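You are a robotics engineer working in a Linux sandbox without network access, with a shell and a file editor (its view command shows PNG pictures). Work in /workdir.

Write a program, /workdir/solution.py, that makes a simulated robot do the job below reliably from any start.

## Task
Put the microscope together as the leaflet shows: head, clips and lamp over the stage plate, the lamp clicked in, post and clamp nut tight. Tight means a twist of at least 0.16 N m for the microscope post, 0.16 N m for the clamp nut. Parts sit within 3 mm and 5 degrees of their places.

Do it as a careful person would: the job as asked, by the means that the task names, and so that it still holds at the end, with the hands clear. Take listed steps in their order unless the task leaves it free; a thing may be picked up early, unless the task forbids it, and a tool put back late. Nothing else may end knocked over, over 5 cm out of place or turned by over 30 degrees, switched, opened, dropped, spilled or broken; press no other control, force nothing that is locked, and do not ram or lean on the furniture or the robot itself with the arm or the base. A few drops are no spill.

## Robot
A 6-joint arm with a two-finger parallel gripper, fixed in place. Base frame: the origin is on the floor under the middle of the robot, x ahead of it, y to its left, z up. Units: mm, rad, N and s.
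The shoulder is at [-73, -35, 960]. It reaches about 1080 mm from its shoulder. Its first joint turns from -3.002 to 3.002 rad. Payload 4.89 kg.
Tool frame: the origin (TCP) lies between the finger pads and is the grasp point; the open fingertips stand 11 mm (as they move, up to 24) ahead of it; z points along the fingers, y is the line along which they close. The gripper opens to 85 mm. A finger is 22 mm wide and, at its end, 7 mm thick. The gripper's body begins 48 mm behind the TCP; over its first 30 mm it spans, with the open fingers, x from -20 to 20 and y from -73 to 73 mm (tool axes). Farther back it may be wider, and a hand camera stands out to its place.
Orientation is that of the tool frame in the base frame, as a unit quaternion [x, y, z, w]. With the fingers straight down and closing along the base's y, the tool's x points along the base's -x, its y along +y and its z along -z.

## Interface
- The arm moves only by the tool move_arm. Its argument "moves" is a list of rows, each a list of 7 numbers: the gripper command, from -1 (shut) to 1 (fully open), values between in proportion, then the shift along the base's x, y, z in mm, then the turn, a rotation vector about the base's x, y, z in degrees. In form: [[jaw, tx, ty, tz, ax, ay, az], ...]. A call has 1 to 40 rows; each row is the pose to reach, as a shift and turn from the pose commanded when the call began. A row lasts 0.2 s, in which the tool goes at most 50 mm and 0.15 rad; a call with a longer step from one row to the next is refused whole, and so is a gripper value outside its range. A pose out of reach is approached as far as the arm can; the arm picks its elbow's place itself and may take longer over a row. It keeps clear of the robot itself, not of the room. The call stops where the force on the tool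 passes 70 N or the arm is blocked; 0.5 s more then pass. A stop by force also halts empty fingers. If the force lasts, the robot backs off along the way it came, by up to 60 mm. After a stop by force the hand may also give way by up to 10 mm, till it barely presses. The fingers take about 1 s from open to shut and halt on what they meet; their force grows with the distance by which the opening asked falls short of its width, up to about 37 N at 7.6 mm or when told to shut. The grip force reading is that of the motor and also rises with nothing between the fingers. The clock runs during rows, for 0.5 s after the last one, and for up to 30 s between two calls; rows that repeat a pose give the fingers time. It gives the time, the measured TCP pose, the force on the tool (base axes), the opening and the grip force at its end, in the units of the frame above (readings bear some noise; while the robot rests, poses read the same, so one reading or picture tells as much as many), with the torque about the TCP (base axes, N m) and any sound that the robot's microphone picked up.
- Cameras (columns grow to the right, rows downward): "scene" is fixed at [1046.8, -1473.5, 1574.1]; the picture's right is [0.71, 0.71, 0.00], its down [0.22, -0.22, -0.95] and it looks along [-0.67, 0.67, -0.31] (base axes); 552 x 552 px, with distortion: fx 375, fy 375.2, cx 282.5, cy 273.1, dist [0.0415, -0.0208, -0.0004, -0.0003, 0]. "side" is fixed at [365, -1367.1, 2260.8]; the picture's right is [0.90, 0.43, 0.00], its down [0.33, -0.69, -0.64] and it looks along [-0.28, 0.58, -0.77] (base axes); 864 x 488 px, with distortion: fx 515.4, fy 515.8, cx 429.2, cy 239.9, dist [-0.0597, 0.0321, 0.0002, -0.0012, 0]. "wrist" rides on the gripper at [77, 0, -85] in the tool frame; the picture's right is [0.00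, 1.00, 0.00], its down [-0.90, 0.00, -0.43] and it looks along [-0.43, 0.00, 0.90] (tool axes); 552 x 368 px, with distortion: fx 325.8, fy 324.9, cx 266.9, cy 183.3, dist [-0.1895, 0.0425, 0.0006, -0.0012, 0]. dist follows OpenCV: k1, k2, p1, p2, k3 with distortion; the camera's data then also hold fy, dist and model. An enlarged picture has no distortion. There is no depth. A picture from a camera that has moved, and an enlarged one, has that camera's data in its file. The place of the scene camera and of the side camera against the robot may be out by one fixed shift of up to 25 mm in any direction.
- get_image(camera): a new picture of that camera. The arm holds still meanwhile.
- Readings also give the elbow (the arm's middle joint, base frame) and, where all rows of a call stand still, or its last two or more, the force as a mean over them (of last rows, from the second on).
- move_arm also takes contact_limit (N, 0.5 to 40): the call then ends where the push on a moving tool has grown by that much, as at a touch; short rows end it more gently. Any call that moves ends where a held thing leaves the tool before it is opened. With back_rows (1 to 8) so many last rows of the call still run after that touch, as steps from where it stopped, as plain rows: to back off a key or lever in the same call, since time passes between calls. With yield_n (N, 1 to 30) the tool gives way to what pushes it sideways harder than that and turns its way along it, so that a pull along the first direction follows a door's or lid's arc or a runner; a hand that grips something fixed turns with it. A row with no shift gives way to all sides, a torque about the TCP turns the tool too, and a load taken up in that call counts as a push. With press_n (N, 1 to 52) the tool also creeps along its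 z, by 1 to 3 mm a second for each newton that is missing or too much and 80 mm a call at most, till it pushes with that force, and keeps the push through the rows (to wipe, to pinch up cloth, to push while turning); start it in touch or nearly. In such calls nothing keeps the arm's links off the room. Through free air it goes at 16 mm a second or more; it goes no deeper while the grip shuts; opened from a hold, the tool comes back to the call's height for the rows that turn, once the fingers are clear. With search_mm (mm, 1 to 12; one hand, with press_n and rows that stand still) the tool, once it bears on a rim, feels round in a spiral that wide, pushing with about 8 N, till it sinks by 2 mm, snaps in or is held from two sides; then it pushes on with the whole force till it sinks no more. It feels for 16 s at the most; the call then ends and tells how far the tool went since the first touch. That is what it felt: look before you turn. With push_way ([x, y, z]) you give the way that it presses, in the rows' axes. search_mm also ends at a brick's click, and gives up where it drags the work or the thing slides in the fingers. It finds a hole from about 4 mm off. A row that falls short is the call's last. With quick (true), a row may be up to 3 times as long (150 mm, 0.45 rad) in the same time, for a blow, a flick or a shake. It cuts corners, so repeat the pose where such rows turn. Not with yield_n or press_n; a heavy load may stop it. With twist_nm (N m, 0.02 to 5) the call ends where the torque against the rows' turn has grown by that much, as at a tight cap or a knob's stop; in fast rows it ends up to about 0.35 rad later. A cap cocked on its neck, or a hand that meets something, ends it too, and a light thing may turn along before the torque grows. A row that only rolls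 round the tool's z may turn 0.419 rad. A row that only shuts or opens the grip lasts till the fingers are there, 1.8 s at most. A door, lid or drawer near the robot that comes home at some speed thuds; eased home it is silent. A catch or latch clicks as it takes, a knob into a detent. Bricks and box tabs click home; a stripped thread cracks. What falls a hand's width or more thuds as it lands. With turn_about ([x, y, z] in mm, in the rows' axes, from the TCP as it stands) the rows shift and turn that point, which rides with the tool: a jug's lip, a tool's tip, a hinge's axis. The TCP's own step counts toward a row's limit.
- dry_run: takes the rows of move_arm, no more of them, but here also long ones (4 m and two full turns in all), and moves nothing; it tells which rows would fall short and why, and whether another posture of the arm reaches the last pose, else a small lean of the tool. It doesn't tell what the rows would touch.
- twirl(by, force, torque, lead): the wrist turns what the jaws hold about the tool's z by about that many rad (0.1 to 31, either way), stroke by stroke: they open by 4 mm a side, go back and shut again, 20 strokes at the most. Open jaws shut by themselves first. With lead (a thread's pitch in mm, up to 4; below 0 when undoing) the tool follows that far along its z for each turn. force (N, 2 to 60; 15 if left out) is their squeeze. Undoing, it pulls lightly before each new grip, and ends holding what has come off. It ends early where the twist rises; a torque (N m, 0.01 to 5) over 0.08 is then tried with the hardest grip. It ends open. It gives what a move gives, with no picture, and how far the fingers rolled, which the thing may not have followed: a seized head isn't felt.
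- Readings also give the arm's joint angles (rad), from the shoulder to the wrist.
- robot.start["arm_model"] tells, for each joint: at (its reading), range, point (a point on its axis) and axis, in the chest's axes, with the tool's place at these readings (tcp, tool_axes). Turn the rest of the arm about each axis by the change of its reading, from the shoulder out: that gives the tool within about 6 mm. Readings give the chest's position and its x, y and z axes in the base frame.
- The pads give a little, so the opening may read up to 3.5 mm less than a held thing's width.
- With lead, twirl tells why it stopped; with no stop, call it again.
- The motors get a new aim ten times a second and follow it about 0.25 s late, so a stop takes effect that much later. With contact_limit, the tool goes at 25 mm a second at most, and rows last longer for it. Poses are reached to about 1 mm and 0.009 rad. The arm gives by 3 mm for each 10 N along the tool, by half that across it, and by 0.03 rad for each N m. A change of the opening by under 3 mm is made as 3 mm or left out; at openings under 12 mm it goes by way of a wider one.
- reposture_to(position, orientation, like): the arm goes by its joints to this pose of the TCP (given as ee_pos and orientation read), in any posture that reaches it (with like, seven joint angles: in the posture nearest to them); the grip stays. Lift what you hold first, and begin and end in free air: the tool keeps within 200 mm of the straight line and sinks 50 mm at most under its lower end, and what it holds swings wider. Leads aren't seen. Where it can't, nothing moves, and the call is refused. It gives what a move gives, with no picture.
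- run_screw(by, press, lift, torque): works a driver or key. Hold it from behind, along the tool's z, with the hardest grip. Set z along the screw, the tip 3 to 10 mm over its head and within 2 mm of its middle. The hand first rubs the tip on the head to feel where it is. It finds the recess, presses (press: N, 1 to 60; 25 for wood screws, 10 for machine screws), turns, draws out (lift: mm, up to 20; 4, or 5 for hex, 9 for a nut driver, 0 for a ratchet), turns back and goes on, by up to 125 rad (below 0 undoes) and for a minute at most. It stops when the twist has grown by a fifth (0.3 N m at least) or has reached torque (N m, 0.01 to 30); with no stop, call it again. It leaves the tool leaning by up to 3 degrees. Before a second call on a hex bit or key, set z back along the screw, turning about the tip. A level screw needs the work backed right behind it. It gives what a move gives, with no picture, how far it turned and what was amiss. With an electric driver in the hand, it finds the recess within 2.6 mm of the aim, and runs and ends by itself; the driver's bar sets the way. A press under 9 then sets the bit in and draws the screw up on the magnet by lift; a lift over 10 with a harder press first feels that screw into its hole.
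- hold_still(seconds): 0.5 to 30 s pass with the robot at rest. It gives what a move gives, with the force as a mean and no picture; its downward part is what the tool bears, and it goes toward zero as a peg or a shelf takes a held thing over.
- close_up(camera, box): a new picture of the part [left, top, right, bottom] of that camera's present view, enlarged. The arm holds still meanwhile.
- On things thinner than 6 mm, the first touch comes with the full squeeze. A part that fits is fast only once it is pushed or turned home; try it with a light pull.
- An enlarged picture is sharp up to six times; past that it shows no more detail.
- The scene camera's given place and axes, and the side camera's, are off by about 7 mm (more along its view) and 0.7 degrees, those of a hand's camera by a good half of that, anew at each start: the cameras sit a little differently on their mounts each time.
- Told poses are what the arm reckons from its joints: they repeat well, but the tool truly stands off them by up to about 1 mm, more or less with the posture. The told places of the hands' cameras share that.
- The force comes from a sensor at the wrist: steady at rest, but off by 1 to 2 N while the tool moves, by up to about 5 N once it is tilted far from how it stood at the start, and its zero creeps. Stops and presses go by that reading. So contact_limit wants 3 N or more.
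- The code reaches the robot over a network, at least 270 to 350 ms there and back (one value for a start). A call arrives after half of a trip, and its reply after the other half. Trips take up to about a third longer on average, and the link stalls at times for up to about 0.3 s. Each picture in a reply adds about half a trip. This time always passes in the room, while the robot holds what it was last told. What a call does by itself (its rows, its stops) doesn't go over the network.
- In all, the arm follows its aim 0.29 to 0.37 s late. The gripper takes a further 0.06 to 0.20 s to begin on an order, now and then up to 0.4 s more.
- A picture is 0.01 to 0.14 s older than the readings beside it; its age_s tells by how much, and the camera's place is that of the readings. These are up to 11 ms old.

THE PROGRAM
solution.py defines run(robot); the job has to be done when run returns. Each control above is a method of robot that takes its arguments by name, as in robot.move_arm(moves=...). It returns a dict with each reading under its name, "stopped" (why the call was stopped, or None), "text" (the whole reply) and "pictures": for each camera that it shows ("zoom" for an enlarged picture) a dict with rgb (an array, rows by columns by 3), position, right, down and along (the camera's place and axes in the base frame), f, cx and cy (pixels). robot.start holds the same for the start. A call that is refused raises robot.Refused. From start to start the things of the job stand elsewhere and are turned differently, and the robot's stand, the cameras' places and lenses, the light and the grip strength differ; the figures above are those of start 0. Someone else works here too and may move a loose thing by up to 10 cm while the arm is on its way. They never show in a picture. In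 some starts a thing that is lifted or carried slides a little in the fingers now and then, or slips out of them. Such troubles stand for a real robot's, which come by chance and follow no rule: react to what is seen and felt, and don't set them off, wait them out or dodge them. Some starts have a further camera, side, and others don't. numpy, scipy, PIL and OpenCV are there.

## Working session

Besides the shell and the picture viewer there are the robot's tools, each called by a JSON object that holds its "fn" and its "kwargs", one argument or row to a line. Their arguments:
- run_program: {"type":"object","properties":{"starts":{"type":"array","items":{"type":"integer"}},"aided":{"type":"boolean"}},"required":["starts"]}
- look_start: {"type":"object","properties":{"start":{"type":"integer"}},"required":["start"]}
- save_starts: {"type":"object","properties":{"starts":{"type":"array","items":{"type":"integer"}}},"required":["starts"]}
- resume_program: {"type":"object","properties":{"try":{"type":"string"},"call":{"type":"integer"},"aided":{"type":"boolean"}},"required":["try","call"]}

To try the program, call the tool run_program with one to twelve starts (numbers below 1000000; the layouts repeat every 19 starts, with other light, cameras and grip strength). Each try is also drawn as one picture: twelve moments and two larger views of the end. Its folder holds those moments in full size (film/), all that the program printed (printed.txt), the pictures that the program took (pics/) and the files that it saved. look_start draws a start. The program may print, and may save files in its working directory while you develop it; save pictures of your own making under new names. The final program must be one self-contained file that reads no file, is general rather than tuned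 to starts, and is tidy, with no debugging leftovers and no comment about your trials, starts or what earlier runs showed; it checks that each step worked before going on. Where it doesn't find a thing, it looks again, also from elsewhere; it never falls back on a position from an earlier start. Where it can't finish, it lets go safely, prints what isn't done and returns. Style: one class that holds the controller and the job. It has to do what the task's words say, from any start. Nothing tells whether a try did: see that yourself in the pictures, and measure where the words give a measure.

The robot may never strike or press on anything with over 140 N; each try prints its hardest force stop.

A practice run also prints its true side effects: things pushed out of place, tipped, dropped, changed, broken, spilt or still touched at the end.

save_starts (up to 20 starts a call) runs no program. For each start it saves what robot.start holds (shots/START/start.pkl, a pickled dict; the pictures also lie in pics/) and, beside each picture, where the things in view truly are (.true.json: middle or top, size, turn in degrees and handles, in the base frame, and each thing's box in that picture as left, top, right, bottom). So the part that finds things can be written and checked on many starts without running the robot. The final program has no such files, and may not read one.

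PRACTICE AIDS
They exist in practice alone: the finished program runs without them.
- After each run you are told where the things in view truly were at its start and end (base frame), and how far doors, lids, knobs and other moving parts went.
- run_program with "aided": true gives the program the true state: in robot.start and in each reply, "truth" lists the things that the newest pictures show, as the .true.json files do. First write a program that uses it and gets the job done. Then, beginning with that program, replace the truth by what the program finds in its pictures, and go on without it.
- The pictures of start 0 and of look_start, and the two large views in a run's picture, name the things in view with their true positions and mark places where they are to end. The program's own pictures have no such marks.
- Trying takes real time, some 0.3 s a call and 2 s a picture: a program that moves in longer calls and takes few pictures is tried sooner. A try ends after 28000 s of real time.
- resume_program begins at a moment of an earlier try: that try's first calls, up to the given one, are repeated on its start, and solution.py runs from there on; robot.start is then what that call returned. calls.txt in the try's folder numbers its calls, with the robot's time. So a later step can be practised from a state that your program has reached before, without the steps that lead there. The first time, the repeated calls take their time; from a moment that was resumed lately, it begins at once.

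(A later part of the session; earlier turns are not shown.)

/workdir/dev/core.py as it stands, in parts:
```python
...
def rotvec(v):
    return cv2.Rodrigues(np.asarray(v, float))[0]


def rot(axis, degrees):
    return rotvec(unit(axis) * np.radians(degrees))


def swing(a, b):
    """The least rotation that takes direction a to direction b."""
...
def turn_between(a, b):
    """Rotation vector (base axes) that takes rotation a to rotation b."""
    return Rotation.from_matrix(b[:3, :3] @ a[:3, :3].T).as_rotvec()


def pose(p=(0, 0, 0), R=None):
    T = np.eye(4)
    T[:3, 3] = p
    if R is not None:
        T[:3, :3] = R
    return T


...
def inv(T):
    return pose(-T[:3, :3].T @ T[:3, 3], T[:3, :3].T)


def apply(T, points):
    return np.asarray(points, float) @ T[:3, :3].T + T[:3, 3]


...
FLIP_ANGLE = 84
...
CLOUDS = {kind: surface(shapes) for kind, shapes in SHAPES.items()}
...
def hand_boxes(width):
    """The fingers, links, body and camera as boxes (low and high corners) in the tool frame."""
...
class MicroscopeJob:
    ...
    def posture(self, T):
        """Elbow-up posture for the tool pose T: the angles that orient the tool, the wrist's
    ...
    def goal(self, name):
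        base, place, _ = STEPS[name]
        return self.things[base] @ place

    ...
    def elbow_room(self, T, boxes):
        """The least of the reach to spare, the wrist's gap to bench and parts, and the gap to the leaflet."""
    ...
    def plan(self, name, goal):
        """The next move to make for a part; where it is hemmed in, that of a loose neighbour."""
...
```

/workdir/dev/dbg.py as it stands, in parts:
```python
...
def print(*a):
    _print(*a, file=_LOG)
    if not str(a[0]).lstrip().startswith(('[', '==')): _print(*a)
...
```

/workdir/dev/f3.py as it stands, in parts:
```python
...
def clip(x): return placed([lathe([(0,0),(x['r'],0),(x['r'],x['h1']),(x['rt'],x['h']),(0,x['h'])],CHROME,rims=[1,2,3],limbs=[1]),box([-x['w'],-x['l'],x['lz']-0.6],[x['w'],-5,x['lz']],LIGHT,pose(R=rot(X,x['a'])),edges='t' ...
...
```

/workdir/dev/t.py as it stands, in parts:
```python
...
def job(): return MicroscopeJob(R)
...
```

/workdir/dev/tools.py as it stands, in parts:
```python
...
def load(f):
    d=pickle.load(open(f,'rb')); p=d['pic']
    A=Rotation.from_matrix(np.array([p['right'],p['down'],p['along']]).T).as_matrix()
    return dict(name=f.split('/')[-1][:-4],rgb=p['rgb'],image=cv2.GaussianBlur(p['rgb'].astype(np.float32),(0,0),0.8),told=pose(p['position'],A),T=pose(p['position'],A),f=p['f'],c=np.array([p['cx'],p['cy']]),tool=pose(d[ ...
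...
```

```bash
cd /workdir/dev; cat ctl_3.py; cat dbg.py; cat t.py; cat a28.py; cat sm.sh tw.sh
```

```text
    def cloud(self, name):
        return apply(self.things[name], CLOUDS[kind_of(name)])

    def middle(self, name):
        return apply(self.things[name], MIDDLES[kind_of(name)])

    def shapes_near(self, centre, radius, without=()):
        return [s for name, T in self.things.items() if name not in without and name not in TRAYS
                and np.linalg.norm(self.cloud(name) - centre, axis=1).min() < radius
                for s in placed(SHAPES[kind_of(name)], T)]

    def covered(self, view, names):
        """The pixels of a view that these things take up."""
        height, width = view['image'].shape[:2]
        mask = np.zeros((height, width), bool)
        for name in names:
            u, v = np.round(project(view, self.cloud(name))).astype(int).T
            inside = (u >= 0) & (u < width) & (v >= 0) & (v < height)
            mask[v[inside], u[inside]] = True
        return ndimage.binary_dilation(mask, iterations=int(2 * view['f'] / (view['T'][2, 3] - self.floor)) + 1)

    def classify(self, view, name):
        """Marks how dark, light or just colourless each pixel is; those of other known parts are left open."""
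        image = view['image'] / self.white
        grey = image.mean(axis=2)
        bare_foot = self.covered(view, ['foot']) & (grey > 0.55) & (image[..., 2] < 0.95 * image[..., 0])
        plain = np.clip((0.125 - (image[..., 1] - image[..., 0]) / (grey + 0.05)) / 0.06, 0, 1) * ~bare_foot
        alike = 0.65 * bare_foot * (name in ('arm', 'head'))
        px = view['f'] / (view['T'][2, 3] - self.floor)
        maps = {OTHER: np.maximum(alike, ndimage.grey_closing(plain, int(20 * px))), CHROME: plain,
                DARK: plain * np.clip((0.66 - grey) / 0.15, 0, 1),
                LIGHT: alike + plain * np.clip((grey - 0.32) / 0.12, 0, 1)}
        known = self.covered(view, [other for other in self.things if other in STEPS and other != name])
        known[[0, -1]] = known[:, [0, -1]] = True
        view['classes'] = {colour: np.where(known, np.nan, ndimage.maximum_filter(value, 3)).astype(np.float32)
                           for colour, value in maps.items()}

    def refine(self, name, T, views, reaches=(3, 2, 1.2, 0.7, 0.4, 0.3)):
        """Fits a part's pose to the views; returns it and how much of its outline was seen."""
        kind = kind_of(name)
        others = self.shapes_near(apply(T, MIDDLES[kind]), 110, [name])
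        on_floor = abs(T[2, 2]) > 0.9998 and T[2, 3] < self.floor + 14
        tilt = 10 if kind in ('clip', 'lamp') else 0.2 if on_floor else 5
        return fit(SHAPES[kind], T, views, others, reaches, (5, 5, 4, tilt, tilt, 10), pivot=MIDDLES[kind])[:2]

    def areas_at(self, views, centre, size):
        """The levels on which a part near centre may lie: the bench or a tray, and the foot."""
        foot = self.things['foot']
        levels = [self.floor + 3]
        if np.all(np.abs(apply(inv(foot), centre)[:2]) < np.array([60, 85]) + size / 2):
            levels.append(self.floor + 22)
        return [(views, pose([*centre[:2], z], foot[:3, :3]), (size, size)) for z in levels]

    def recognise(self, name, areas, rests):
        """Searches areas (views, pose, size) for a part in these rests; returns its likeliest pose and a score."""
        kind = kind_of(name)
        guesses = []
        for views, area, size in areas:
            for view in views:
                self.classify(view, name)
            guesses += [(*guess, views) for guess in sweep(views, SHAPES[kind], rests, area, size)
                        if apply(inv(self.things['foot']), guess[1][:3, 3])[1] < LEAFLET_DISTANCE - 10]
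        best, tried, rough = (None, 0.0), [], rests is not RESTS[kind]
        for colours, T, views in sorted(guesses, key=lambda guess: -guess[0]):
            if len(tried) == (40 if rough else 12) or colours < best[1]:
                break
            if not any(np.all(np.less(apart(kind, T, U), (6, 12 if rough else 25))) for U in tried):
                tried.append(T)
                if rough:
                    T = self.refine(name, T, views, (7, 5, 4))[0]
                T, edges = self.refine(name, T, views)
                if colours * edges > best[1]:
                    best = (T, colours * edges)
        return best

    # ---------------------------------------------------------------- keeping track of the parts

    def goal(self, name):
        base, place, _ = STEPS[name]
        return self.things[base] @ place

    def engaged(self, name):
        """Whether a part is on or in its seat, though perhaps not yet home."""
        base, _, depth = STEPS[name]
        if base not in self.things:
            return False
        T = inv(self.goal(name)) @ self.things[name]
        return np.hypot(*T[:2, 3]) < 5 and -4 < T[2, 3] < depth + 4 and T[2, 2] > 0.96

    def loose(self):
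        return [name for name in self.things if name in STEPS and name not in self.done and not self.engaged(name)]

    def seated(self, name):
        """Whether a part is down in its seat, whichever way it points."""
        T = inv(self.goal(name)) @ self.things[name]
        leeway = 1 + 0.2 * self.corrections[name]
        tilt = np.degrees(np.arccos(min(1, T[2, 2])))
        aside, slope = (1.8, 2.8) if name == 'plate' and not self.done[1:] else (5, 9)
        errors = np.hypot(*T[:2, 3]) / aside, abs(T[2, 3]) / 2.3, tilt / slope
        return self.engaged(name) and max(errors) < leeway

    def askew(self, name):
        """The turn in degrees about the upright that would make a part point the right way."""
        return np.degrees(turn_between(self.things[name], self.goal(name))[2])

    def sits(self, name):
        """Whether a part is seated, fastened if it has to be, and points the right way."""
        if name in FASTENED or kind_of(name) in ROUND:
            return self.seated(name) and (name in self.fastened or name not in FASTENED)
        limit = 2 if name != 'arm' else 1.4 if 'head' in self.done else 0.9
        return self.seated(name) and abs(self.askew(name)) < limit * (1 + 0.3 * self.corrections[name])

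    def measure(self, name):
        """Fits a part's pose to new pictures from close by; False if it is not where it was taken to be."""
        kind, start, engaged = kind_of(name), self.things[name], self.engaged(name)
        views = self.views[name] = self.look(self.cloud(name), 2, 220, [name])
        best = self.refine(name, start, views)

        def consider(T, *reaches):
            nonlocal best
            if T is not None:
                T, support = self.refine(name, T, views, *reaches)
                best = (T, support) if support > best[1] + 0.02 else best

        if engaged:
            goal = self.goal(name)
            consider(pose(goal[:3, 3], swing(start[:3, 2], goal[:3, 2]) @ start[:3, :3]), (1.2, 0.7, 0.4, 0.3))
        for turn in sorted(range(-180, 180, 3), key=abs)[1:] if engaged and kind not in ROUND else ():
            if best[1] > (0.75 if abs(turn) < 10 else 0.6 if abs(turn) < 30 else 0.5):
                break
            consider(start @ pose(R=rot(Z, turn)))
        if best[1] < (0.5 if engaged else 0.8):
            consider(self.recognise(name, self.areas_at(views, self.middle(name), 48), RESTS[kind])[0])
        if best[1] < 0.52:
            views += self.look(apply(pose(self.middle(name)), [[-50, -50, -10], [50, 50, 20]]), 3, 260, [name])
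            best = self.refine(name, best[0], views)
            for rests in (RESTS[kind], any_rests(kind)):
                consider(self.recognise(name, self.areas_at(views[2:], self.middle(name), 64), rests)[0])
        self.note('measure', name, best[1], best[0])
        if best[1] > 0.48:
            self.things[name] = best[0]
        return best[1] > 0.48

    def locate(self, name):
        """Finds a part's exact pose; if it is gone, searches from its last place outward."""
        if name in self.things:
            if self.measure(name):
                return
            self.last_seen[name] = self.middle(name)
            del self.things[name]
        foot = self.things['foot']
        near = self.last_seen.get(name, foot[:3, 3])
        base, _, depth = STEPS[name]
        if name != 'plate' and base in self.done + ['foot'] and (
                np.linalg.norm(near - self.goal(name)[:3, 3]) < RADII[kind_of(name)] + depth + 30):
            self.things[name] = self.goal(name)
            if self.measure(name):
                return
            del self.things[name]
        tiles = apply(foot, list(itertools.product((0, -230, 230, -460, 460), (40, -110), [0])))
        for centre in [near] + sorted(tiles, key=lambda tile: np.linalg.norm(tile - near)):
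            area = pose([*centre[:2], self.floor], foot[:3, :3])
            try:
                views = self.look(apply(area, [[-120, -110, 0], [120, 110, 40]]), 3, 420)
            except Trouble:
                continue
            T, score = self.recognise(name, self.areas_at(views, centre, 280), RESTS[kind_of(name)])
            self.note('search', name, score, T)
            if score > 0.13:
                self.things[name] = T
                if self.measure(name):
                    return
                del self.things[name]
        raise Trouble('it cannot be found', weight=3)

    def review(self, name):
        """Looks whether the loose parts round this one are still in their places, and finds those that aren't."""
        near = [other for other in self.loose()
                if other != name and np.linalg.norm(self.middle(other) - self.middle(name)) < 200]
        if near:
            views = self.look(np.vstack([self.cloud(other) for other in near]), 1, 380, near)
            for other in near:
                T, support = self.refine(other, self.things[other], views, (2, 1.2, 0.7))
                if support < 0.4 or apart(kind_of(other), T, self.things[other])[0] > 6:
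                    self.note('review', other, support, T)
                    self.locate(other)

    def inspect(self):
        """Looks over the assembly from several sides; a part that seems out of place counts as not done."""
        assembly = self.done + ['foot']
        views = self.look(np.vstack([self.cloud(name) for name in assembly]), 4, 280, assembly)
        self.check_foot(views)
        for name in [name for name in self.done if name not in self.doubtful]:
            T, support = self.refine(name, self.things[name], views)
            self.note('inspect', name, support, T)
            before, self.things[name] = self.things[name], T
            if support < 0.5 or not self.sits(name):
                self.done.remove(name)
            self.things[name] = before

    def shift(self, base, T):
        """Takes T as the pose of base, and lets the parts fitted to it go along."""
        change = T @ inv(self.things[base])
        self.things[base] = T
        for name in self.done:
            if STEPS[name][0] == base:
                self.shift(name, change @ self.things[name])

    def base_stands(self, base):
        """Looks past the held part whether what it goes onto is still in its place."""
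        view = self.picture(self.middle(base), RADII[base] + 10)
        view['hand'] += placed(SHAPES[kind_of(self.held)], self.tool @ self.grasp)
        others = self.shapes_near(self.things[base][:3, 3], 150, [base, self.held])
        T, support = max((fit(SHAPES[base], self.things[base], [view], others, (*wide, 2.5, 1.6, 1, 0.6, 0.4, 0.3),
                              (3, 3, 0.05, 0.02, 0.02, 2))[:2] for wide in ((), (7, 5, 4))), key=lambda found: found[1])
        self.note('base', base, support, T)
        if support > 0.6 and apart(base, T, self.things[base])[0] > 2.5:
            self.shift(base, T)
        return support > 0.35

    def check_foot(self, views=None):
        """Looks whether the foot still stands in its place, and finds it again if it does not."""
        others = self.shapes_near(self.middle('foot'), 150, ['foot'])
        views = views or self.look(self.cloud('foot'), 2, 380, self.done + ['foot'])
        self.jolted = False
        guesses = [self.things['foot']] + [T for T in map(self.foot_in, views) if T is not None]
        for guess in guesses:
            guess = pose([*guess[:2, 3], self.floor + 22], guess[:3, :3])
            T, support = fit(SHAPES['foot'], guess, views, others, (8, 5, 3, 2, 1, 0.5), (9, 9, 0.05, 0.01, 0.01, 5))[:2]
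            self.note('foot', 'foot', support, T)
            if support > 0.6:
                if np.any(np.greater(apart('foot', T, self.things['foot']), (1.0, 0.6))):
                    self.shift('foot', T)
                return


import pickle, os, glob, time
np.set_printoptions(suppress=True, precision=1, linewidth=220)
_STD = ('time_s','ee_pos','orientation','contact_force','wrist_torque','gripper_width','grasp_force','joint angles','elbow','chest position','chest axes',"joints allow a turn about the tool's z of", 'truth', 'mean force')
_LOG = open('log.txt', 'w', buffering=1); _print = print
def print(*a):
    _print(*a, file=_LOG)
    if not str(a[0]).lstrip().startswith(('[', '==')): _print(*a)
class Count:
    def __init__(s, r): s.r = r; s.n = 0; s.start = r.start; s.Refused = r.Refused
    def __getattr__(s, k):
        f = getattr(s.r, k)
        def g(**kw):
            s.n += 1
            try: return f(**kw)
            except s.Refused as e:
                print(f'[{s.n}] REFUSED', k, e); raise
        return g
def rel(A, B):
    D = inv(A) @ B
    return f'{D[:3,3]} {np.degrees(turn_between(pose(), D))}'
class Dbg(MicroscopeJob):
    tag = ''
    def __init__(s, robot, state=None):
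        robot = Count(robot)
        if state is None: super().__init__(robot)
        else:
            d = pickle.load(open(state, 'rb')); s.robot = robot; robot.n = d.pop('n'); reply = d.pop('reply')
            s.corrections = dict.fromkeys(STEPS, 0); s.failed_grips, s.doubtful, s.jolted = [], [], False; s.__dict__.update(d); s.views = {}; MicroscopeJob.take(s, reply)
    def save(s, t):
        d = {k: v for k, v in s.__dict__.items() if k not in ('robot', 'views')}; d['n'] = s.robot.n; d['reply'] = {k: v for k, v in s.reply.items() if k != 'pictures'}
        pickle.dump(d, open(f's{s.robot.n:03d}.pkl', 'wb')); print(f'== [{s.robot.n}] t={s.reply["time_s"]:.0f} {t}')
    def make_view(s, shot):
        v = super().make_view(shot)
        pickle.dump(dict(pic=shot, p=s.tool[:3,3], R=s.tool[:3,:3], q=None, w=s.width, err=s.camera_error, things=dict(s.things), held=s.held, grasp=s.grasp, white=s.white, done=list(s.done), floor=s.floor), open(f'v{s.robot.n:03d}{s.tag}.pkl','wb'))
        return v
    def take(s, reply):
        super().take(reply)
        ex = [x for x in reply['text'].split('\n') if x.split(':')[0] not in _STD and 'changed by as much as was asked' not in x]
        if ex and getattr(s.robot, 'n', 0): print(f'   [{s.robot.n}] w={s.width} F={s.force}', ' | '.join(ex)[:300])
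    def note(s, what, name, *a):
        n = s.robot.n
        if what == 'step': s.tag = '_' + name.replace(' ', ''); return s.save(name)
        if what == 'plan':
            g = name; lean = [np.degrees(np.arccos(min(1, -(P @ g['G'])[2,2]))) for P in (g['take'], g['put'])]
            return print(f'[{n}] plan', g['name'], g['aim'], 'cost %.1f lean (%.0f %.0f) w %.0f held %.1f play %s %s' % (g['cost'], *lean, g['width'], .5*np.sum(g['strip'] < g['depth']-.7), g['take_play'], g['put_play']))
        v, T = a[:2]
        if T is None: return print(f'[{n}]', what, name, v)
        if len(a) > 2:
            ref = a[2]
            if what in ('grasp', 'shut'):
                m = MIDDLES[kind_of(name)]; txt = f'{apply(T, m) - apply(ref, m)} {np.degrees(turn_between(ref, T))} w={s.width}'
            else: txt = rel(ref, T) + f' F={s.force}'
        else:
            txt = (rel(s.things[name], T) if name in s.things else '') + f' at {apply(T, MIDDLES[kind_of(name)])} tilt {np.degrees(np.arccos(min(1, T[2,2]))):.0f}'
            if what == 'inspect' or what == 'measure' and s.engaged(name): txt = 'GOAL ' + rel(s.goal(name), T)
        print(f'[{n}] {what} {name} {v:.2f}', txt)
from core import *
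import pickle, glob, time
np.set_printoptions(suppress=True,precision=2,linewidth=200)
class R: start=pickle.load(open('/workdir/shots/0/start.pkl','rb'))
def job(): return MicroscopeJob(R)
def ld(j,f,err=False):
    d=pickle.load(open(f,'rb')); j.tool=pose(d['p'],d['R']); j.width=d['w']
    if err: j.camera_error=d['err']
    v=MicroscopeJob.make_view(j,d['pic']); v['rgb']=d['pic']['rgb']; v['ee']=j.tool; v['name']=f.split('/')[-1][:-4]; v['truth']=d.get('truth'); return v
def draw(view,shapes,others=[],sc=1,gap=1.5,im=None,col=(255,0,0)):
    im=cv2.resize(view['rgb'],None,fx=sc,fy=sc,interpolation=cv2.INTER_CUBIC) if im is None else im[::-1,::-1].copy()
    if shapes:
        P,uv,n=seen_edges(view,shapes,others,gap)
        for u in uv: cv2.circle(im,tuple(np.round(((u+.5)*sc-.5)*16).astype(int)),9,col,-1,cv2.LINE_AA,4)
    return im[::-1,::-1]
def sheet(ims,out='/workdir/pics/m1.png',n=3,sc=1):
    H=max(i.shape[0] for i in ims);W=max(i.shape[1] for i in ims)
    M=np.zeros((H*((len(ims)+n-1)//n),W*n,3),np.uint8)
    for k,i in enumerate(ims): M[k//n*H:k//n*H+i.shape[0],k%n*W:k%n*W+i.shape[1]]=i
    cv2.imwrite(out,cv2.resize(M[...,::-1],None,fx=sc,fy=sc,interpolation=cv2.INTER_AREA))
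def lab(im,t):
    im=im.copy(); cv2.putText(im,str(t),(4,18),0,0.6,(255,255,0),2); return im
def yaw(T): return np.degrees(np.arctan2(T[1,0],T[0,0]))
FOOT={0:(286,696),1:(251,661),11:(251,661),2:(357,555),3:(357,555),4:(357,626),7:(357,626),5:(322,661),10:(322,661),14:(322,661),6:(545,290),8:(322,590),9:(322,732),12:(251,590),15:(251,590),13:(286,555),16:(595,340)}
def true_foot(n): n%=19; return pose([*FOOT[n],762],rot(Z,-90 if n in (6,16) else -45))
import json
def truth(n):
    out=[]
    for f in glob.glob(f'/workdir/shots/{n%19}/pics/*.true.json'):
        for x in json.load(open(f))['things']:
            if not any(o['name']==x['name'] and o['centre']==x['centre'] for o in out): out.append(x)
    return out
def cal(j,n,run='008'):
    j.camera_error=pose()
    vs=[ld(j,f) for f in sorted(glob.glob(f'/workdir/runs/{run}_start{n}/v*_F.pkl'))]
    T,s,cam,sh=fit(SHAPES['foot'],true_foot(n),vs,reaches=(12,8,5,3,2,1.2,.8,.5,.3,.3),slack=(20,20,20,.01,.01,5),camera=pose())
    j.camera_error=cam; j.foot=T
    return T
def views(j,n,tag,run='008'): return [ld(j,f) for f in sorted(glob.glob(f'/workdir/runs/{run}_start{n}/v*_{tag}.pkl'))]
def setup(j,n,run='008'):
    F=cal(j,n,run); j.things={'foot':F}; j.floor=F[2,3]-22
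    P=apply(F,[[45,-40,0],[-45,-40,0],[-40,40,0],[0,25,0],[35,50,0]])
    j.white=np.median([sample(v['image'],project(v,P)[None])[0] for v in views(j,n,'F',run)],axis=(0,1))/[1,.97,.88]
    j.log=[]
    return F
from t import *
import sys
j=job()
run=sys.argv[1]
S={}
for f in sorted(glob.glob(f'/workdir/runs/{run}/s*.pkl')):
    d=pickle.load(open(f,'rb')); n=next(n for n in STEPS if n not in d['done']); S.setdefault(n,d)
for n in sys.argv[2:]:
    d=S[n]; k=kind_of(n)
    for ri,rest in enumerate(floor_rests(k)):
      res=[]
      for where,yaw in itertools.product(([0,-150,-22],[115,20,-22]),(0,70,160,250)):
        j.things=dict(d['things']); j.done=list(d['done']); j.floor=d['floor']
        j.things[n]=j.things['foot']@pose(where,rot(Z,yaw))@rest
        t0=time.time(); txt=''
        for step in range(4):
            try: m=j.plan(n,pose(PLATE_DROP*Z*(n=='plate'))@j.goal(n))
            except Trouble as e: txt+='FAIL'; break
            except AttributeError: txt+='NEIGH'; break
            txt+=f"{m['aim'][:2]}{m['cost']:.0f}"
            if m['aim']=='goal': break
            j.things[n]=m['put'] if m['aim']!='flip' else pose([*m['put'][:2,3],j.floor+4])@RESTS['clip'][1]
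        res.append(txt)
      print(n,ri,'up',rest[2,:3].round(1),res,flush=True)
# sm.sh run-prefix : troubles and notable lines
for d in /workdir/runs/$1*; do echo "#### $(basename $d)"; grep -v "^   \[\|\] \(before\|base\|down\|shut\|grasp\|measure\|touch\|twist\|turned\|felt\|twirl\|inspect\|survey\|pressed\|foot\|flipped\) \|^== \|plan [a-z 0-9]* goal" $d/log.txt | cut -c1-120 | head -${2:-25}; grep "left the tool\|thud\|crack\|blocked\|force" $d/log.txt | cut -c1-160 | head -5;  grep "^== " $d/log.txt | awk '{printf "%s%s%s ", $4,$5,$2} END {print ""}'; done
for d in /workdir/runs/$1*; do printf "%s\n" $(basename $d); grep "twist\|twirl\|measure arm.*GOAL" $d/log.txt | grep -v "^   " | awk '/twist None/ {printf "%.2f ", $4; next} /twirl/ {printf "<%s %s> ", $3, $4; next} {gsub(/\]/,"",$NF); printf "{arm %s} ", $NF} END {print ""}'; done
```

```bash
cd /workdir/dev; cat geo.py
```

```text
import contextlib
import functools
import itertools

import cv2
import numpy as np
from scipy import ndimage
from scipy.spatial import KDTree
from scipy.spatial.transform import Rotation

X, Y, Z = np.eye(3)
OTHER, DARK, LIGHT, CHROME = range(4)


def unit(v):
    v = np.asarray(v, float)
    return v / np.linalg.norm(v, axis=-1, keepdims=True)


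def rotvec(v):
    return cv2.Rodrigues(np.asarray(v, float))[0]


def rot(axis, degrees):
    return rotvec(unit(axis) * np.radians(degrees))


def swing(a, b):
    """The least rotation that takes direction a to direction b."""
    a, b = unit(a), unit(b)
    axis = np.cross(a, b)
    if np.linalg.norm(axis) < 1e-9:
        axis = np.cross(a, Y if abs(a[1]) < 0.9 else X)
    return rotvec(unit(axis) * np.arccos(np.clip(a @ b, -1, 1)))


def turn_between(a, b):
    """Rotation vector (base axes) that takes rotation a to rotation b."""
    return Rotation.from_matrix(b[:3, :3] @ a[:3, :3].T).as_rotvec()


def pose(p=(0, 0, 0), R=None):
    T = np.eye(4)
    T[:3, 3] = p
    if R is not None:
        T[:3, :3] = R
    return T


def about(point, degrees):
    """The turn about the upright through point."""
    return pose(point, rot(Z, degrees)) @ pose(-point)


def level(T):
    """T set upright by the least turn."""
    return pose(T[:3, 3], swing(T[:3, 2], Z) @ T[:3, :3])


def inv(T):
    return pose(-T[:3, :3].T @ T[:3, 3], T[:3, :3].T)


def apply(T, points):
    return np.asarray(points, float) @ T[:3, :3].T + T[:3, 3]


def lathe(profile, colour, at=None, rims=(), limbs=()):
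    """A turned shape from (radius, height) pairs, running counter-clockwise round the material.

    rims and limbs index the corners and sides whose outlines are sharp enough to measure by."""
    return dict(profile=np.array(profile, float), colour=colour, at=pose() if at is None else at,
                rims=rims, limbs=limbs)


def box(low, high, colour, at=None, edges=''):
    """A box; edges holds 't' for those round its top, 'b' its bottom and 'v' the upright ones."""
    return dict(low=np.array(low, float), high=np.array(high, float), colour=colour,
                at=pose() if at is None else at, edges=edges)


def placed(shapes, T):
    return [dict(s, at=T @ s['at']) for s in shapes]


def circle(r, z, gap):
    a = np.linspace(0, 2 * np.pi, max(12, int(2 * np.pi * r / gap)), endpoint=False)
    return np.c_[r * np.cos(a), r * np.sin(a), np.full(len(a), z)]


def surface(shapes, gap=2.5):
    """Points about gap mm apart all over the shapes."""
    def spaced(a, b):
        return np.linspace(a, b, 2 + int(np.linalg.norm(b - a) / gap))

    clouds = []
    for s in shapes:
        if 'profile' in s:
            sides = zip(s['profile'], s['profile'][1:])
            points = np.vstack([circle(r, z, gap) for a, b in sides for r, z in spaced(a, b)])
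        else:
            points = np.stack(np.meshgrid(*map(spaced, s['low'], s['high'])), axis=-1).reshape(-1, 3)
            points = points[np.any((points == s['low']) | (points == s['high']), axis=1)]
        clouds.append(apply(s['at'], points))
    points = np.vstack(clouds)
    return points[np.unique(np.round(points / (0.4 * gap)), axis=0, return_index=True)[1]]


def cast(shapes, eye, points):
    """First hit of the rays from eye through points: fraction of the way, and colour (-1: none)."""
    best = np.full(len(points), np.inf)
    colour = np.full(len(points), -1)
    with np.errstate(all='ignore'):
        for s in shapes:
            R = s['at'][:3, :3]
            o = (eye - s['at'][:3, 3]) @ R
            d = (points - eye) @ R
            if 'profile' in s:
                (r0, z0), (r1, z1) = s['profile'][:-1].T[:, :, None], s['profile'][1:].T[:, :, None]
                z1 = np.where(z1 == z0, z0 + 0.01, z1)
                k = (r1 - r0) / (z1 - z0)
                ro = r0 + k * (o[2] - z0)
                a = d[:, 0] ** 2 + d[:, 1] ** 2 - (k * d[:, 2]) ** 2
                b = d[:, :2] @ o[:2] - k * ro * d[:, 2]
                root = np.sqrt(b * b - a * (o[:2] @ o[:2] - ro * ro))
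                t = np.stack([(-b - root) / a, (-b + root) / a])
                u = (o[2] + t * d[:, 2] - z0) / (z1 - z0)
                t = np.where((u >= 0) & (u <= 1) & (t > 0), t, np.inf).min(axis=(0, 1))
            else:
                ta, tb = (s['low'] - o) / d, (s['high'] - o) / d
                near, far = np.minimum(ta, tb).max(axis=1), np.maximum(ta, tb).min(axis=1)
                t = np.where((near <= far) & (near > 0), near, np.inf)
            colour[t < best] = s['colour']
            best = np.minimum(best, t)
    return best, colour


def outline(shapes, eye, gap, counts=None):
    """Points and tangents along the edges and limbs of shapes, about gap mm apart, as seen from eye."""
    points, tangents = [], []

    def line(a, b, T):
        n = max(2, int(np.linalg.norm(b - a) / gap))
        points.append(apply(T, a + np.outer((np.arange(n) + 1) / (n + 1), b - a)))
        tangents.append(np.tile(T[:3, :3] @ unit(b - a), (n, 1)))

    for s in shapes:
        T = s['at']
        if 'profile' in s:
            o = (eye - T[:3, 3]) @ T[:3, :3]
            for i in s['rims']:
                rim = circle(*s['profile'][i], gap)
                points.append(apply(T, rim))
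                tangents.append(unit(np.cross(Z, rim)) @ T[:3, :3].T)
            for i in s['limbs']:
                (r0, z0), (r1, z1) = s['profile'][i:i + 2]
                c = (r0 + (r1 - r0) * (o[2] - z0) / (z1 - z0)) / (np.hypot(o[0], o[1]) + 1e-9)
                if abs(c) < 0.9:
                    for a in np.arctan2(o[1], o[0]) + np.array([1, -1]) * np.arccos(c):
                        e = np.array([np.cos(a), np.sin(a), 0])
                        line(e * r0 + Z * z0, e * r1 + Z * z1, T)
        else:
            (x0, y0, z0), (x1, y1, z1) = s['low'], s['high']
            ring = np.array([[x0, y0, 0], [x1, y0, 0], [x1, y1, 0], [x0, y1, 0], [x0, y0, 0]])
            for a, b in zip(ring, ring[1:]):
                for kind, p, q in (('t', a + Z * z1, b + Z * z1), ('b', a + Z * z0, b + Z * z0),
                                   ('v', a + Z * z0, a + Z * z1)):
                    if kind in s['edges']:
                        line(p, q, T)
    if not points:
        return np.zeros((0, 3)), np.zeros((0, 3))
    return np.vstack(points), np.vstack(tangents)


def project(view, points):
    c = (points - view['T'][:3, 3]) @ view['T'][:3, :3]
    return c[..., :2] / np.maximum(c[..., 2:], 1.0) * view['f'] + view['c']


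def sample(image, uv):
    """Bilinear values of image at the pixel places uv (rows, columns, 2)."""
    return cv2.remap(image, uv.astype(np.float32), None, cv2.INTER_LINEAR, borderMode=cv2.BORDER_REPLICATE)


def seen_edges(view, shapes, others, gap):
    """The visible outline points of shapes, with their pixels and unit normals in the picture."""
    eye = view['T'][:3, 3]
    points, tangents = outline(shapes, eye, gap)
    uv = project(view, points)
    h, w = view['image'].shape[:2]
    keep = (uv[:, 0] > 4) & (uv[:, 0] < w - 5) & (uv[:, 1] > 4) & (uv[:, 1] < h - 5)
    keep &= (1 - cast(shapes + others, eye, points)[0]) * np.linalg.norm(points - eye, axis=1) < 0.8
    along = unit(project(view, points + 0.2 * tangents) - uv + 1e-9)
    return points[keep], uv[keep], np.c_[-along[:, 1], along[:, 0]][keep]


def edge_offsets(view, uv, normal, reach):
    """Signed distance in pixels to the nearest clear edge along each normal, and its strength."""
    steps = np.arange(-np.ceil(reach) - 2, np.ceil(reach) + 2.1, 0.5)
    across = uv[:, None] + steps[None, :, None] * normal[:, None]
    side = np.c_[normal[:, 1], -normal[:, 0]][:, None] * 1.5
    values = sum(sample(view['image'], across + k * side) for k in (-1, 0, 1)) / 3
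    slope = np.linalg.norm(values[:, 4:] - values[:, :-4], axis=2) / 2
    steps = steps[3:-3]
    left, mid, right = slope[:, :-2], slope[:, 1:-1], slope[:, 2:]
    merit = ((mid >= left) & (mid > right)) * np.sqrt(np.minimum(mid, 25)) * np.exp(-(steps / reach) ** 2)
    rows, i = np.arange(len(uv)), merit.argmax(axis=1)
    left, mid, right = left[rows, i], mid[rows, i], right[rows, i]
    fine = np.clip(0.5 * (left - right) / (left - 2 * mid + right - 1e-6), -0.5, 0.5)
    return steps[i] + 0.5 * fine, mid * (merit[rows, i] > 0)


def fit(shapes, T, views, others=(), reaches=(2.5, 1.6, 1.0, 0.6, 0.4, 0.3), slack=(5, 5, 5, 5, 5, 5),
        axes=np.eye(3), pivot=(0, 0, 0), wobble=0.3, camera=None):
    """Refines the pose T till the outlines of shapes lie on the edges in the views.

    slack is how far T may be off, in mm along and degrees about axes; wobble how far each view's
    place may be. With camera (the mount's error so far) that is refined too. Returns the pose,
    the share of the outline that found an edge, the mount's error, and each view's own shift."""
    prior = np.r_[slack[:3], np.radians(slack[3:]), [10, 10, 15], np.radians([1, 1, 1]), [wobble] * 3 * len(views)]
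    prior = 1 / prior ** 2
    total, support = np.zeros(len(prior)), 0.0
    for reach in reaches:
        centre, rows, offsets, weights, scales = apply(T, pivot), [], [], [], []
        for i, view in enumerate(views):
            at = view['T'] if camera is None else view['told'] @ camera
            view = dict(view, T=pose(total[12 + 3 * i:15 + 3 * i]) @ at)
            px = view['f'] / np.linalg.norm(centre - at[:3, 3])
            hidden = list(others) + view.get('hand', [])
            points, uv, normal = seen_edges(view, placed(shapes, T), hidden, max(0.7, 3 / px))
            if len(points) < 5:
                continue
            offset, strength = edge_offsets(view, uv, normal, max(1.6, reach * px))
            c = apply(inv(view['T']), points)
            slope = np.c_[normal, -np.sum(normal * c[:, :2], axis=1) / c[:, 2]] * view['f'] / c[:, 2:]
            world = slope @ at[:3, :3].T
            row = np.zeros((len(points), len(prior)))
            row[:, :6] = np.c_[world @ axes, np.cross(points - centre, world) @ axes]
            if camera is not None:
                row[:, 6:12] = -np.c_[slope, np.cross(c, slope)]
            row[:, 12 + 3 * i:15 + 3 * i] = -world
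            rows.append(row)
            offsets.append(offset)
            weights.append(np.clip((strength - 1.2) / 4, 0, 1))
            scales.append(np.tile([max(0.6, 0.4 * reach * px), max(1.0, 0.25 * px)], (len(points), 1)))
        if not rows:
            return T, 0.0, camera, total[12:].reshape(-1, 3)
        J, offset, weight, scale = np.vstack(rows), np.concatenate(offsets), np.concatenate(weights), np.vstack(scales)
        step = np.zeros(len(prior))
        for _ in range(6):
            w = weight / (1 + ((offset - J @ step) / scale[:, 0]) ** 2) ** 2 / scale[:, 0] ** 2 / 3
            step = np.linalg.solve((J.T * w) @ J + np.diag(prior), (J.T * w) @ offset - prior * total)
        total += step
        support = float(np.mean(weight * (np.abs(offset - J @ step) < scale[:, 1])))
        T = pose(centre + axes @ step[:3], rotvec(axes @ step[3:6])) @ pose(-centre) @ T
        if camera is not None:
            camera = camera @ pose(step[6:9], rotvec(step[9:12]))
    return T, support, camera, total[12:].reshape(-1, 3)


def from_above(view, image, height, low, high, cell):
    """The image laid onto a level plane; rows run along y and columns along x."""
    x, y = np.meshgrid(np.arange(low[0], high[0], cell), np.arange(low[1], high[1], cell))
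    uv = project(view, np.dstack([x, y, np.full(x.shape, height)]))
    return cv2.remap(image, uv.astype(np.float32), None, cv2.INTER_LINEAR)


def probes(shapes, count=50):
    """Three groups of (x, y, z, colour) rows: points on top of, all over and just beside the shapes."""
    cloud, eye = surface(shapes), 1e4 * Z
    x, y = np.meshgrid(*(np.arange(cloud[:, i].min() - 6, cloud[:, i].max() + 6) for i in (0, 1)))
    share, colour = (a.reshape(x.shape) for a in cast(shapes, eye, np.c_[x.ravel(), y.ravel(), 0 * x.ravel()]))
    distance, nearest = ndimage.distance_transform_edt(colour < 0, return_indices=True)
    plain = DARK if np.all(colour <= DARK) else CHROME
    table = np.dstack([x, y, 1e4 * (1 - share[tuple(nearest)]), np.where(colour < 0, plain, colour)])
    top, beside = table[ndimage.binary_erosion(colour > OTHER)], table[(distance > 3) & (distance < 5)]
    matt = [s for s in shapes if s['colour'] in (DARK, LIGHT)]
    body = np.pad(surface(matt), ((0, 0), (0, 1)), constant_values=OTHER) if matt else top
    return [rows[np.random.default_rng(0).permutation(len(rows))[:count]] for rows in (top, body, beside)]


def sweep(views, shapes, rests, area, size, cell=2.0):
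    """Scored poses on the level area of this size at which the colours in the views suit the shapes."""
    pad = int(80 / cell)
    columns, rows = (int(length / cell) for length in size)
    x, y = np.meshgrid(*(cell * (np.arange(-pad, n + pad) - n / 2) for n in (columns, rows)))

    @functools.cache
    def layer(colour, storey):
        points = apply(area, np.dstack([x, y, np.full(x.shape, 3.0 * storey)]))
        seen = np.array([sample(v['classes'][colour], project(v, points)) for v in views])
        return np.where(np.isfinite(seen).sum(axis=0) > 1, np.fmin.reduce(seen), 0)

    def match(group, R):
        shifts = np.round(group[:, :3] @ R.T / [cell, cell, 3]).astype(int) + [pad, pad, 0]
        return sum(layer(colour, storey)[j:j + rows, i:i + columns]
                   for (i, j, storey), colour in zip(shifts, group[:, 3])) / len(group)

    found = []
    for k, rest in enumerate(rests):
        top, body, beside = probes(placed(shapes, rest))
        for R in (rot(Z, yaw) for yaw in range(0, 360, 6)):
            score = np.sqrt(match(top, R)) * match(body, R) * (1 - 0.65 * match(beside, R))
            for j, i in np.argwhere((score > 0.36) & (score == ndimage.maximum_filter(score, 9))):
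                place = [x[j + pad, i + pad], y[j + pad, i + pad], 0]
                found.append((float(score[j, i]) * (0.9 if k else 1.0), area @ pose(place, R) @ rest))
    return found


def corners_of(boxes):
    """All corners of boxes given by their low and high ones."""
    return boxes[:, np.array(list(np.ndindex(2, 2, 2))), np.arange(3)].reshape(-1, 3)
```

```bash
cd /workdir/dev; cp -r /workdir/dev /tmp/bak7_src 2>/dev/null; mkdir -p bak7; cp geo.py parts.py ctl_*.py dbg.py bak7/; sed -n '/== \[78\]/,$p' /workdir/runs/041_start125/log.txt | cut -c1-260 | head -50; grep -l "flip" /workdir/runs/0[34]*/log.txt
```

```text
== [78] t=175 clip 2
[84] measure clip 2 0.87 [ 0.1  0.3 -0.1] [-0.6  1.  -0.4] at [ 69.1 768.4 751.3] tilt 168
[88] measure nut 0.88 [ 0.3  0.5 -1. ] [-0.1  0.1  0. ] at [ 39.  773.3 752.4] tilt 0
[88] plan nut floor cost 2.3 lean (15 15) w 30 held 9.0 play 6 6
[91] before nut 0.87 [-0.2 -0.1  0.9] [-0.   0.1 -3. ] at [ 38.8 773.2 753.3] tilt 0
[92] down nut 0.00 [ 0.1 -0.2 -0.4] [-0.1  0.1 -0.3] F=[-1.6  0.8  0.8]
[94] shut nut 0.63 [-0.7  0.2  0.1] [-0.1 -0.5 -0.1] w=30.0
[97] grasp nut 0.70 [ 0.6 -0.  -0.4] [ 0.2  1.1 -0.3] w=30.0
[98] touch nut 0.78 [-0.2 -0.5  0.8] [-0.2  0.2 -0.3] F=[0.  0.4 1.6]
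[105] measure nut 0.85 [ 0.1 -0.2 -0.8] [ 0.1 -0.1 -0.7] at [360.  582.8 752. ] tilt 0
[109] measure clip 2 0.86 [-0.1 -0.  -0.2] [ 0.  -0.1  0. ] at [ 69.1 768.5 751.5] tilt 168
[109] plan clip 2 flip cost 6.2 lean (48 36) w 12 held 6.5 play 6 6
[112] before clip 2 0.86 [ 0.1 -0.9  1.1] [-2.3 -0.8 -0.1] at [ 69.4 768.8 749.5] tilt 166
[113] down clip 2 0.00 [-0.5  0.3 -0.5] [ 0.  -0.   0.1] F=[-1.2 -1.   3.4]
[115] shut clip 2 0.74 [-1.6  0.4  2. ] [-0.2 -3.  -0.1] w=11.8
[119] grasp clip 2 0.79 [0.7 0.3 0. ] [-0.1  3.8 -0.3] w=11.8
   [120] w=11.8 F=[-3.4  3.1  1. ] out of reach, approached as far as the arm can: row 11 (row 11: joint 3 at its end (1 is at the shoulder); short by 5.0 mm and 0.0 rad)
[120] flipped clip 2 0.00 [-15.5  -0.6 -18.3] [ -0.1 -40.1  -0.1] F=[-3.4  3.1  1. ]
   [123] w=23.7 F=[-3.7  2.4 -1.2] out of reach, approached as far as the arm can: row 1 (row 1: joint 3 at its end (1 is at the shoulder); short by 8.0 mm and 0.0 rad)
[133] measure clip 2 0.82 [-28.6 -34.2  14.1] [  39.  -169.     8.5] at [ 38.6 719.1 752.3] tilt 170
clip 2: there is no way to grip it
[137] foot foot 0.98 [ 0.2 -0.1 -0. ] [-0.  0. -0.] at [251.3 661.1 758.1] tilt 0
[141] measure clip 2 0.80 [-0.2 -0.2 -0.3] [-0.4 -1.2  0. ] at [ 38.9 719.2 752.5] tilt 169
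clip 2: there is no way to grip it
[145] foot foot 0.98 [ 0.1 -0.2 -0. ] [-0.  0.  0.] at [251.1 661.  758.1] tilt 0
[149] measure clip 2 0.86 [-0.   0.1  0.4] [-0.5  0.1 -0.1] at [ 38.8 719.3 752. ] tilt 169
clip 2: there is no way to grip it
[153] foot foot 0.99 [ 0.2 -0.4 -0. ] [-0.  0.  0.] at [251.1 660.9 758.1] tilt 0
[157] measure clip 2 0.81 [ 0.1  0.1 -0.2] [ 0.  -0.2 -0. ] at [ 38.7 719.3 752.2] tilt 169
clip 2: there is no way to grip it
Stopped: the clip 2 could not be fitted.
Not done: clip 2, lamp, post, ring, arm, nut, head, eyepiece 1, eyepiece 2.
/workdir/runs/035_start68/log.txt
/workdir/runs/035_start91/log.txt
/workdir/runs/041_start125/log.txt
```

```bash
cd /workdir/runs; for f in 0[2-4]*/log.txt; do awk -v d=${f%/log.txt} '/\] plan /{p=$3" "$4} /^\[[0-9]+\] (shut|grasp|touch|felt|down)/{l=$2} /slipped out/{print d, p, "after", l}' $f; done | sort -u | column -c 200; ls -d 0[2-4]* | wc -l; cd /workdir/dev; cat > a36.py <<'EOF'
from t import *
j=job()
d=pickle.load(open('/workdir/runs/041_start125/v109_clip2.pkl','rb'))
j.things=dict(d['things']); j.done=d['done']; j.floor=d['floor']
t0=time.time(); m=j.plan('clip 2',j.goal('clip 2')); print(time.time()-t0, m['aim'],m['cost'])
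start=m['put']; grasp=inv(m['G'])
knob=6*Z; flat=start[:3,:3]@rot(X,-FLIP_ANGLE); first=start@inv(grasp); upright=turn_between(pose(),pose(R=swing(first[:3,2],-Z)))
for angle in np.linspace(FLIP_ANGLE,16,18):
    height=-((CLOUDS['clip']-knob)@rot(X,angle).T)[:,2].min()
    drawn=56*(np.cos(np.radians(angle))-np.cos(np.radians(FLIP_ANGLE)))
    centre=np.r_[(apply(start,knob)+drawn*flat[:,1])[:2],j.floor+3.5+height]
    R=rotvec(upright*np.clip((48-angle)/28,0,1))@first[:3,:3]
    T=pose(centre,R)@pose(-apply(grasp,knob))
    print(round(angle),T[:3,3],round(j.posture(T)[2]),round(j.elbow_room(T,hand_boxes(12))))
EOF
python a36.py
```

```text
55
1.0181353092193604 flip 6.3370902203295
84 [ 46.33 747.13 804.04] 25 35
80 [ 44.39 750.48 803.83] 22 32
76 [ 42.48 753.79 803.41] 18 28
72 [ 40.6  757.04 802.78] 15 25
68 [ 38.77 760.22 801.94] 11 21
64 [ 36.98 763.32 800.89] 8 18
60 [ 35.26 766.3  799.65] 5 15
56 [ 33.6  769.18 798.21] 2 12
52 [ 32.02 771.91 796.59] -1 9
48 [ 30.52 774.51 794.78] -3 7
44 [ 29.91 775.56 794.26] 16 26
40 [ 29.47 776.33 793.42] 36 46
36 [ 29.18 776.83 792.27] 56 66
32 [ 29.05 777.06 790.82] 77 87
28 [ 29.07 777.01 789.07] 98 108
24 [ 29.25 776.71 787.01] 120 113
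20 [ 29.57 776.15 784.67] 135 113
16 [ 28.97 777.19 782.52] 135 111bash: column: command not found
```

```bash
cd /workdir/runs; for f in 0[2-4]*/log.txt; do awk -v d=${f%/log.txt} '/\] plan /{p=$3" "$4} /^\[[0-9]+\] (shut|grasp|touch|felt|down)/{l=$2} /slipped out/{print d, p, "after", l}' $f; done | sort -u ; grep -h "grasp" 0[34]*/log.txt | awk '$2=="grasp"' | tr -d '[]' | awk '{n=NF; x=$(n-6);y=$(n-5);z=$(n-4); d=sqrt(x*x+y*y+z*z); r=$(n-2); if (d>2.5 || r>6 || r<-6) print $3,$4,d,r}' | sort | head -60
```

```text
021_start39 eyepiece 2 after shut
021_start54 plate goal after touch
031_start64 arm goal after shut
041_start136 eyepiece 1 after shut
041_start137 lamp floor after shut
041_start138 arm goal after shut
arm 0.82 3.32566 -0.1
arm 0.82 6.80735 0.2
arm 0.83 2.60192 0.3
arm 0.83 6.1041 0.4
clip 1 15.5929 38.5
clip 1 8.14371 -7.3
clip 2 3.99249 1.1
clip 2 5.19423 12.3
eyepiece 1 4.31856 0.3
eyepiece 2 3.58608 -1.
eyepiece 2 3.73363 0.1
eyepiece 2 8.55862 -0.
head 0.52 10.9046 1.
head 0.57 3.43657 -0.4
head 0.65 6.61287 0.4
head 0.69 2.90689 0.5
lamp 0.77 2.51396 3.1
lamp 0.82 7.56307 6.5
lamp 0.84 3.86523 0.8
nut 0.71 0.223607 -6.4
nut 0.73 0.223607 -6.7
nut 0.73 0.640312 -6.4
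nut 0.74 0.509902 -6.4
nut 0.74 0.519615 -6.4
nut 0.77 0.583095 -6.3
nut 0.77 4.00125 -0.9
nut 0.80 0.316228 -6.5
nut 0.83 0.538516 -6.2
nut 0.84 0.4 -6.2
post 0.83 11.6017 -0.4
```

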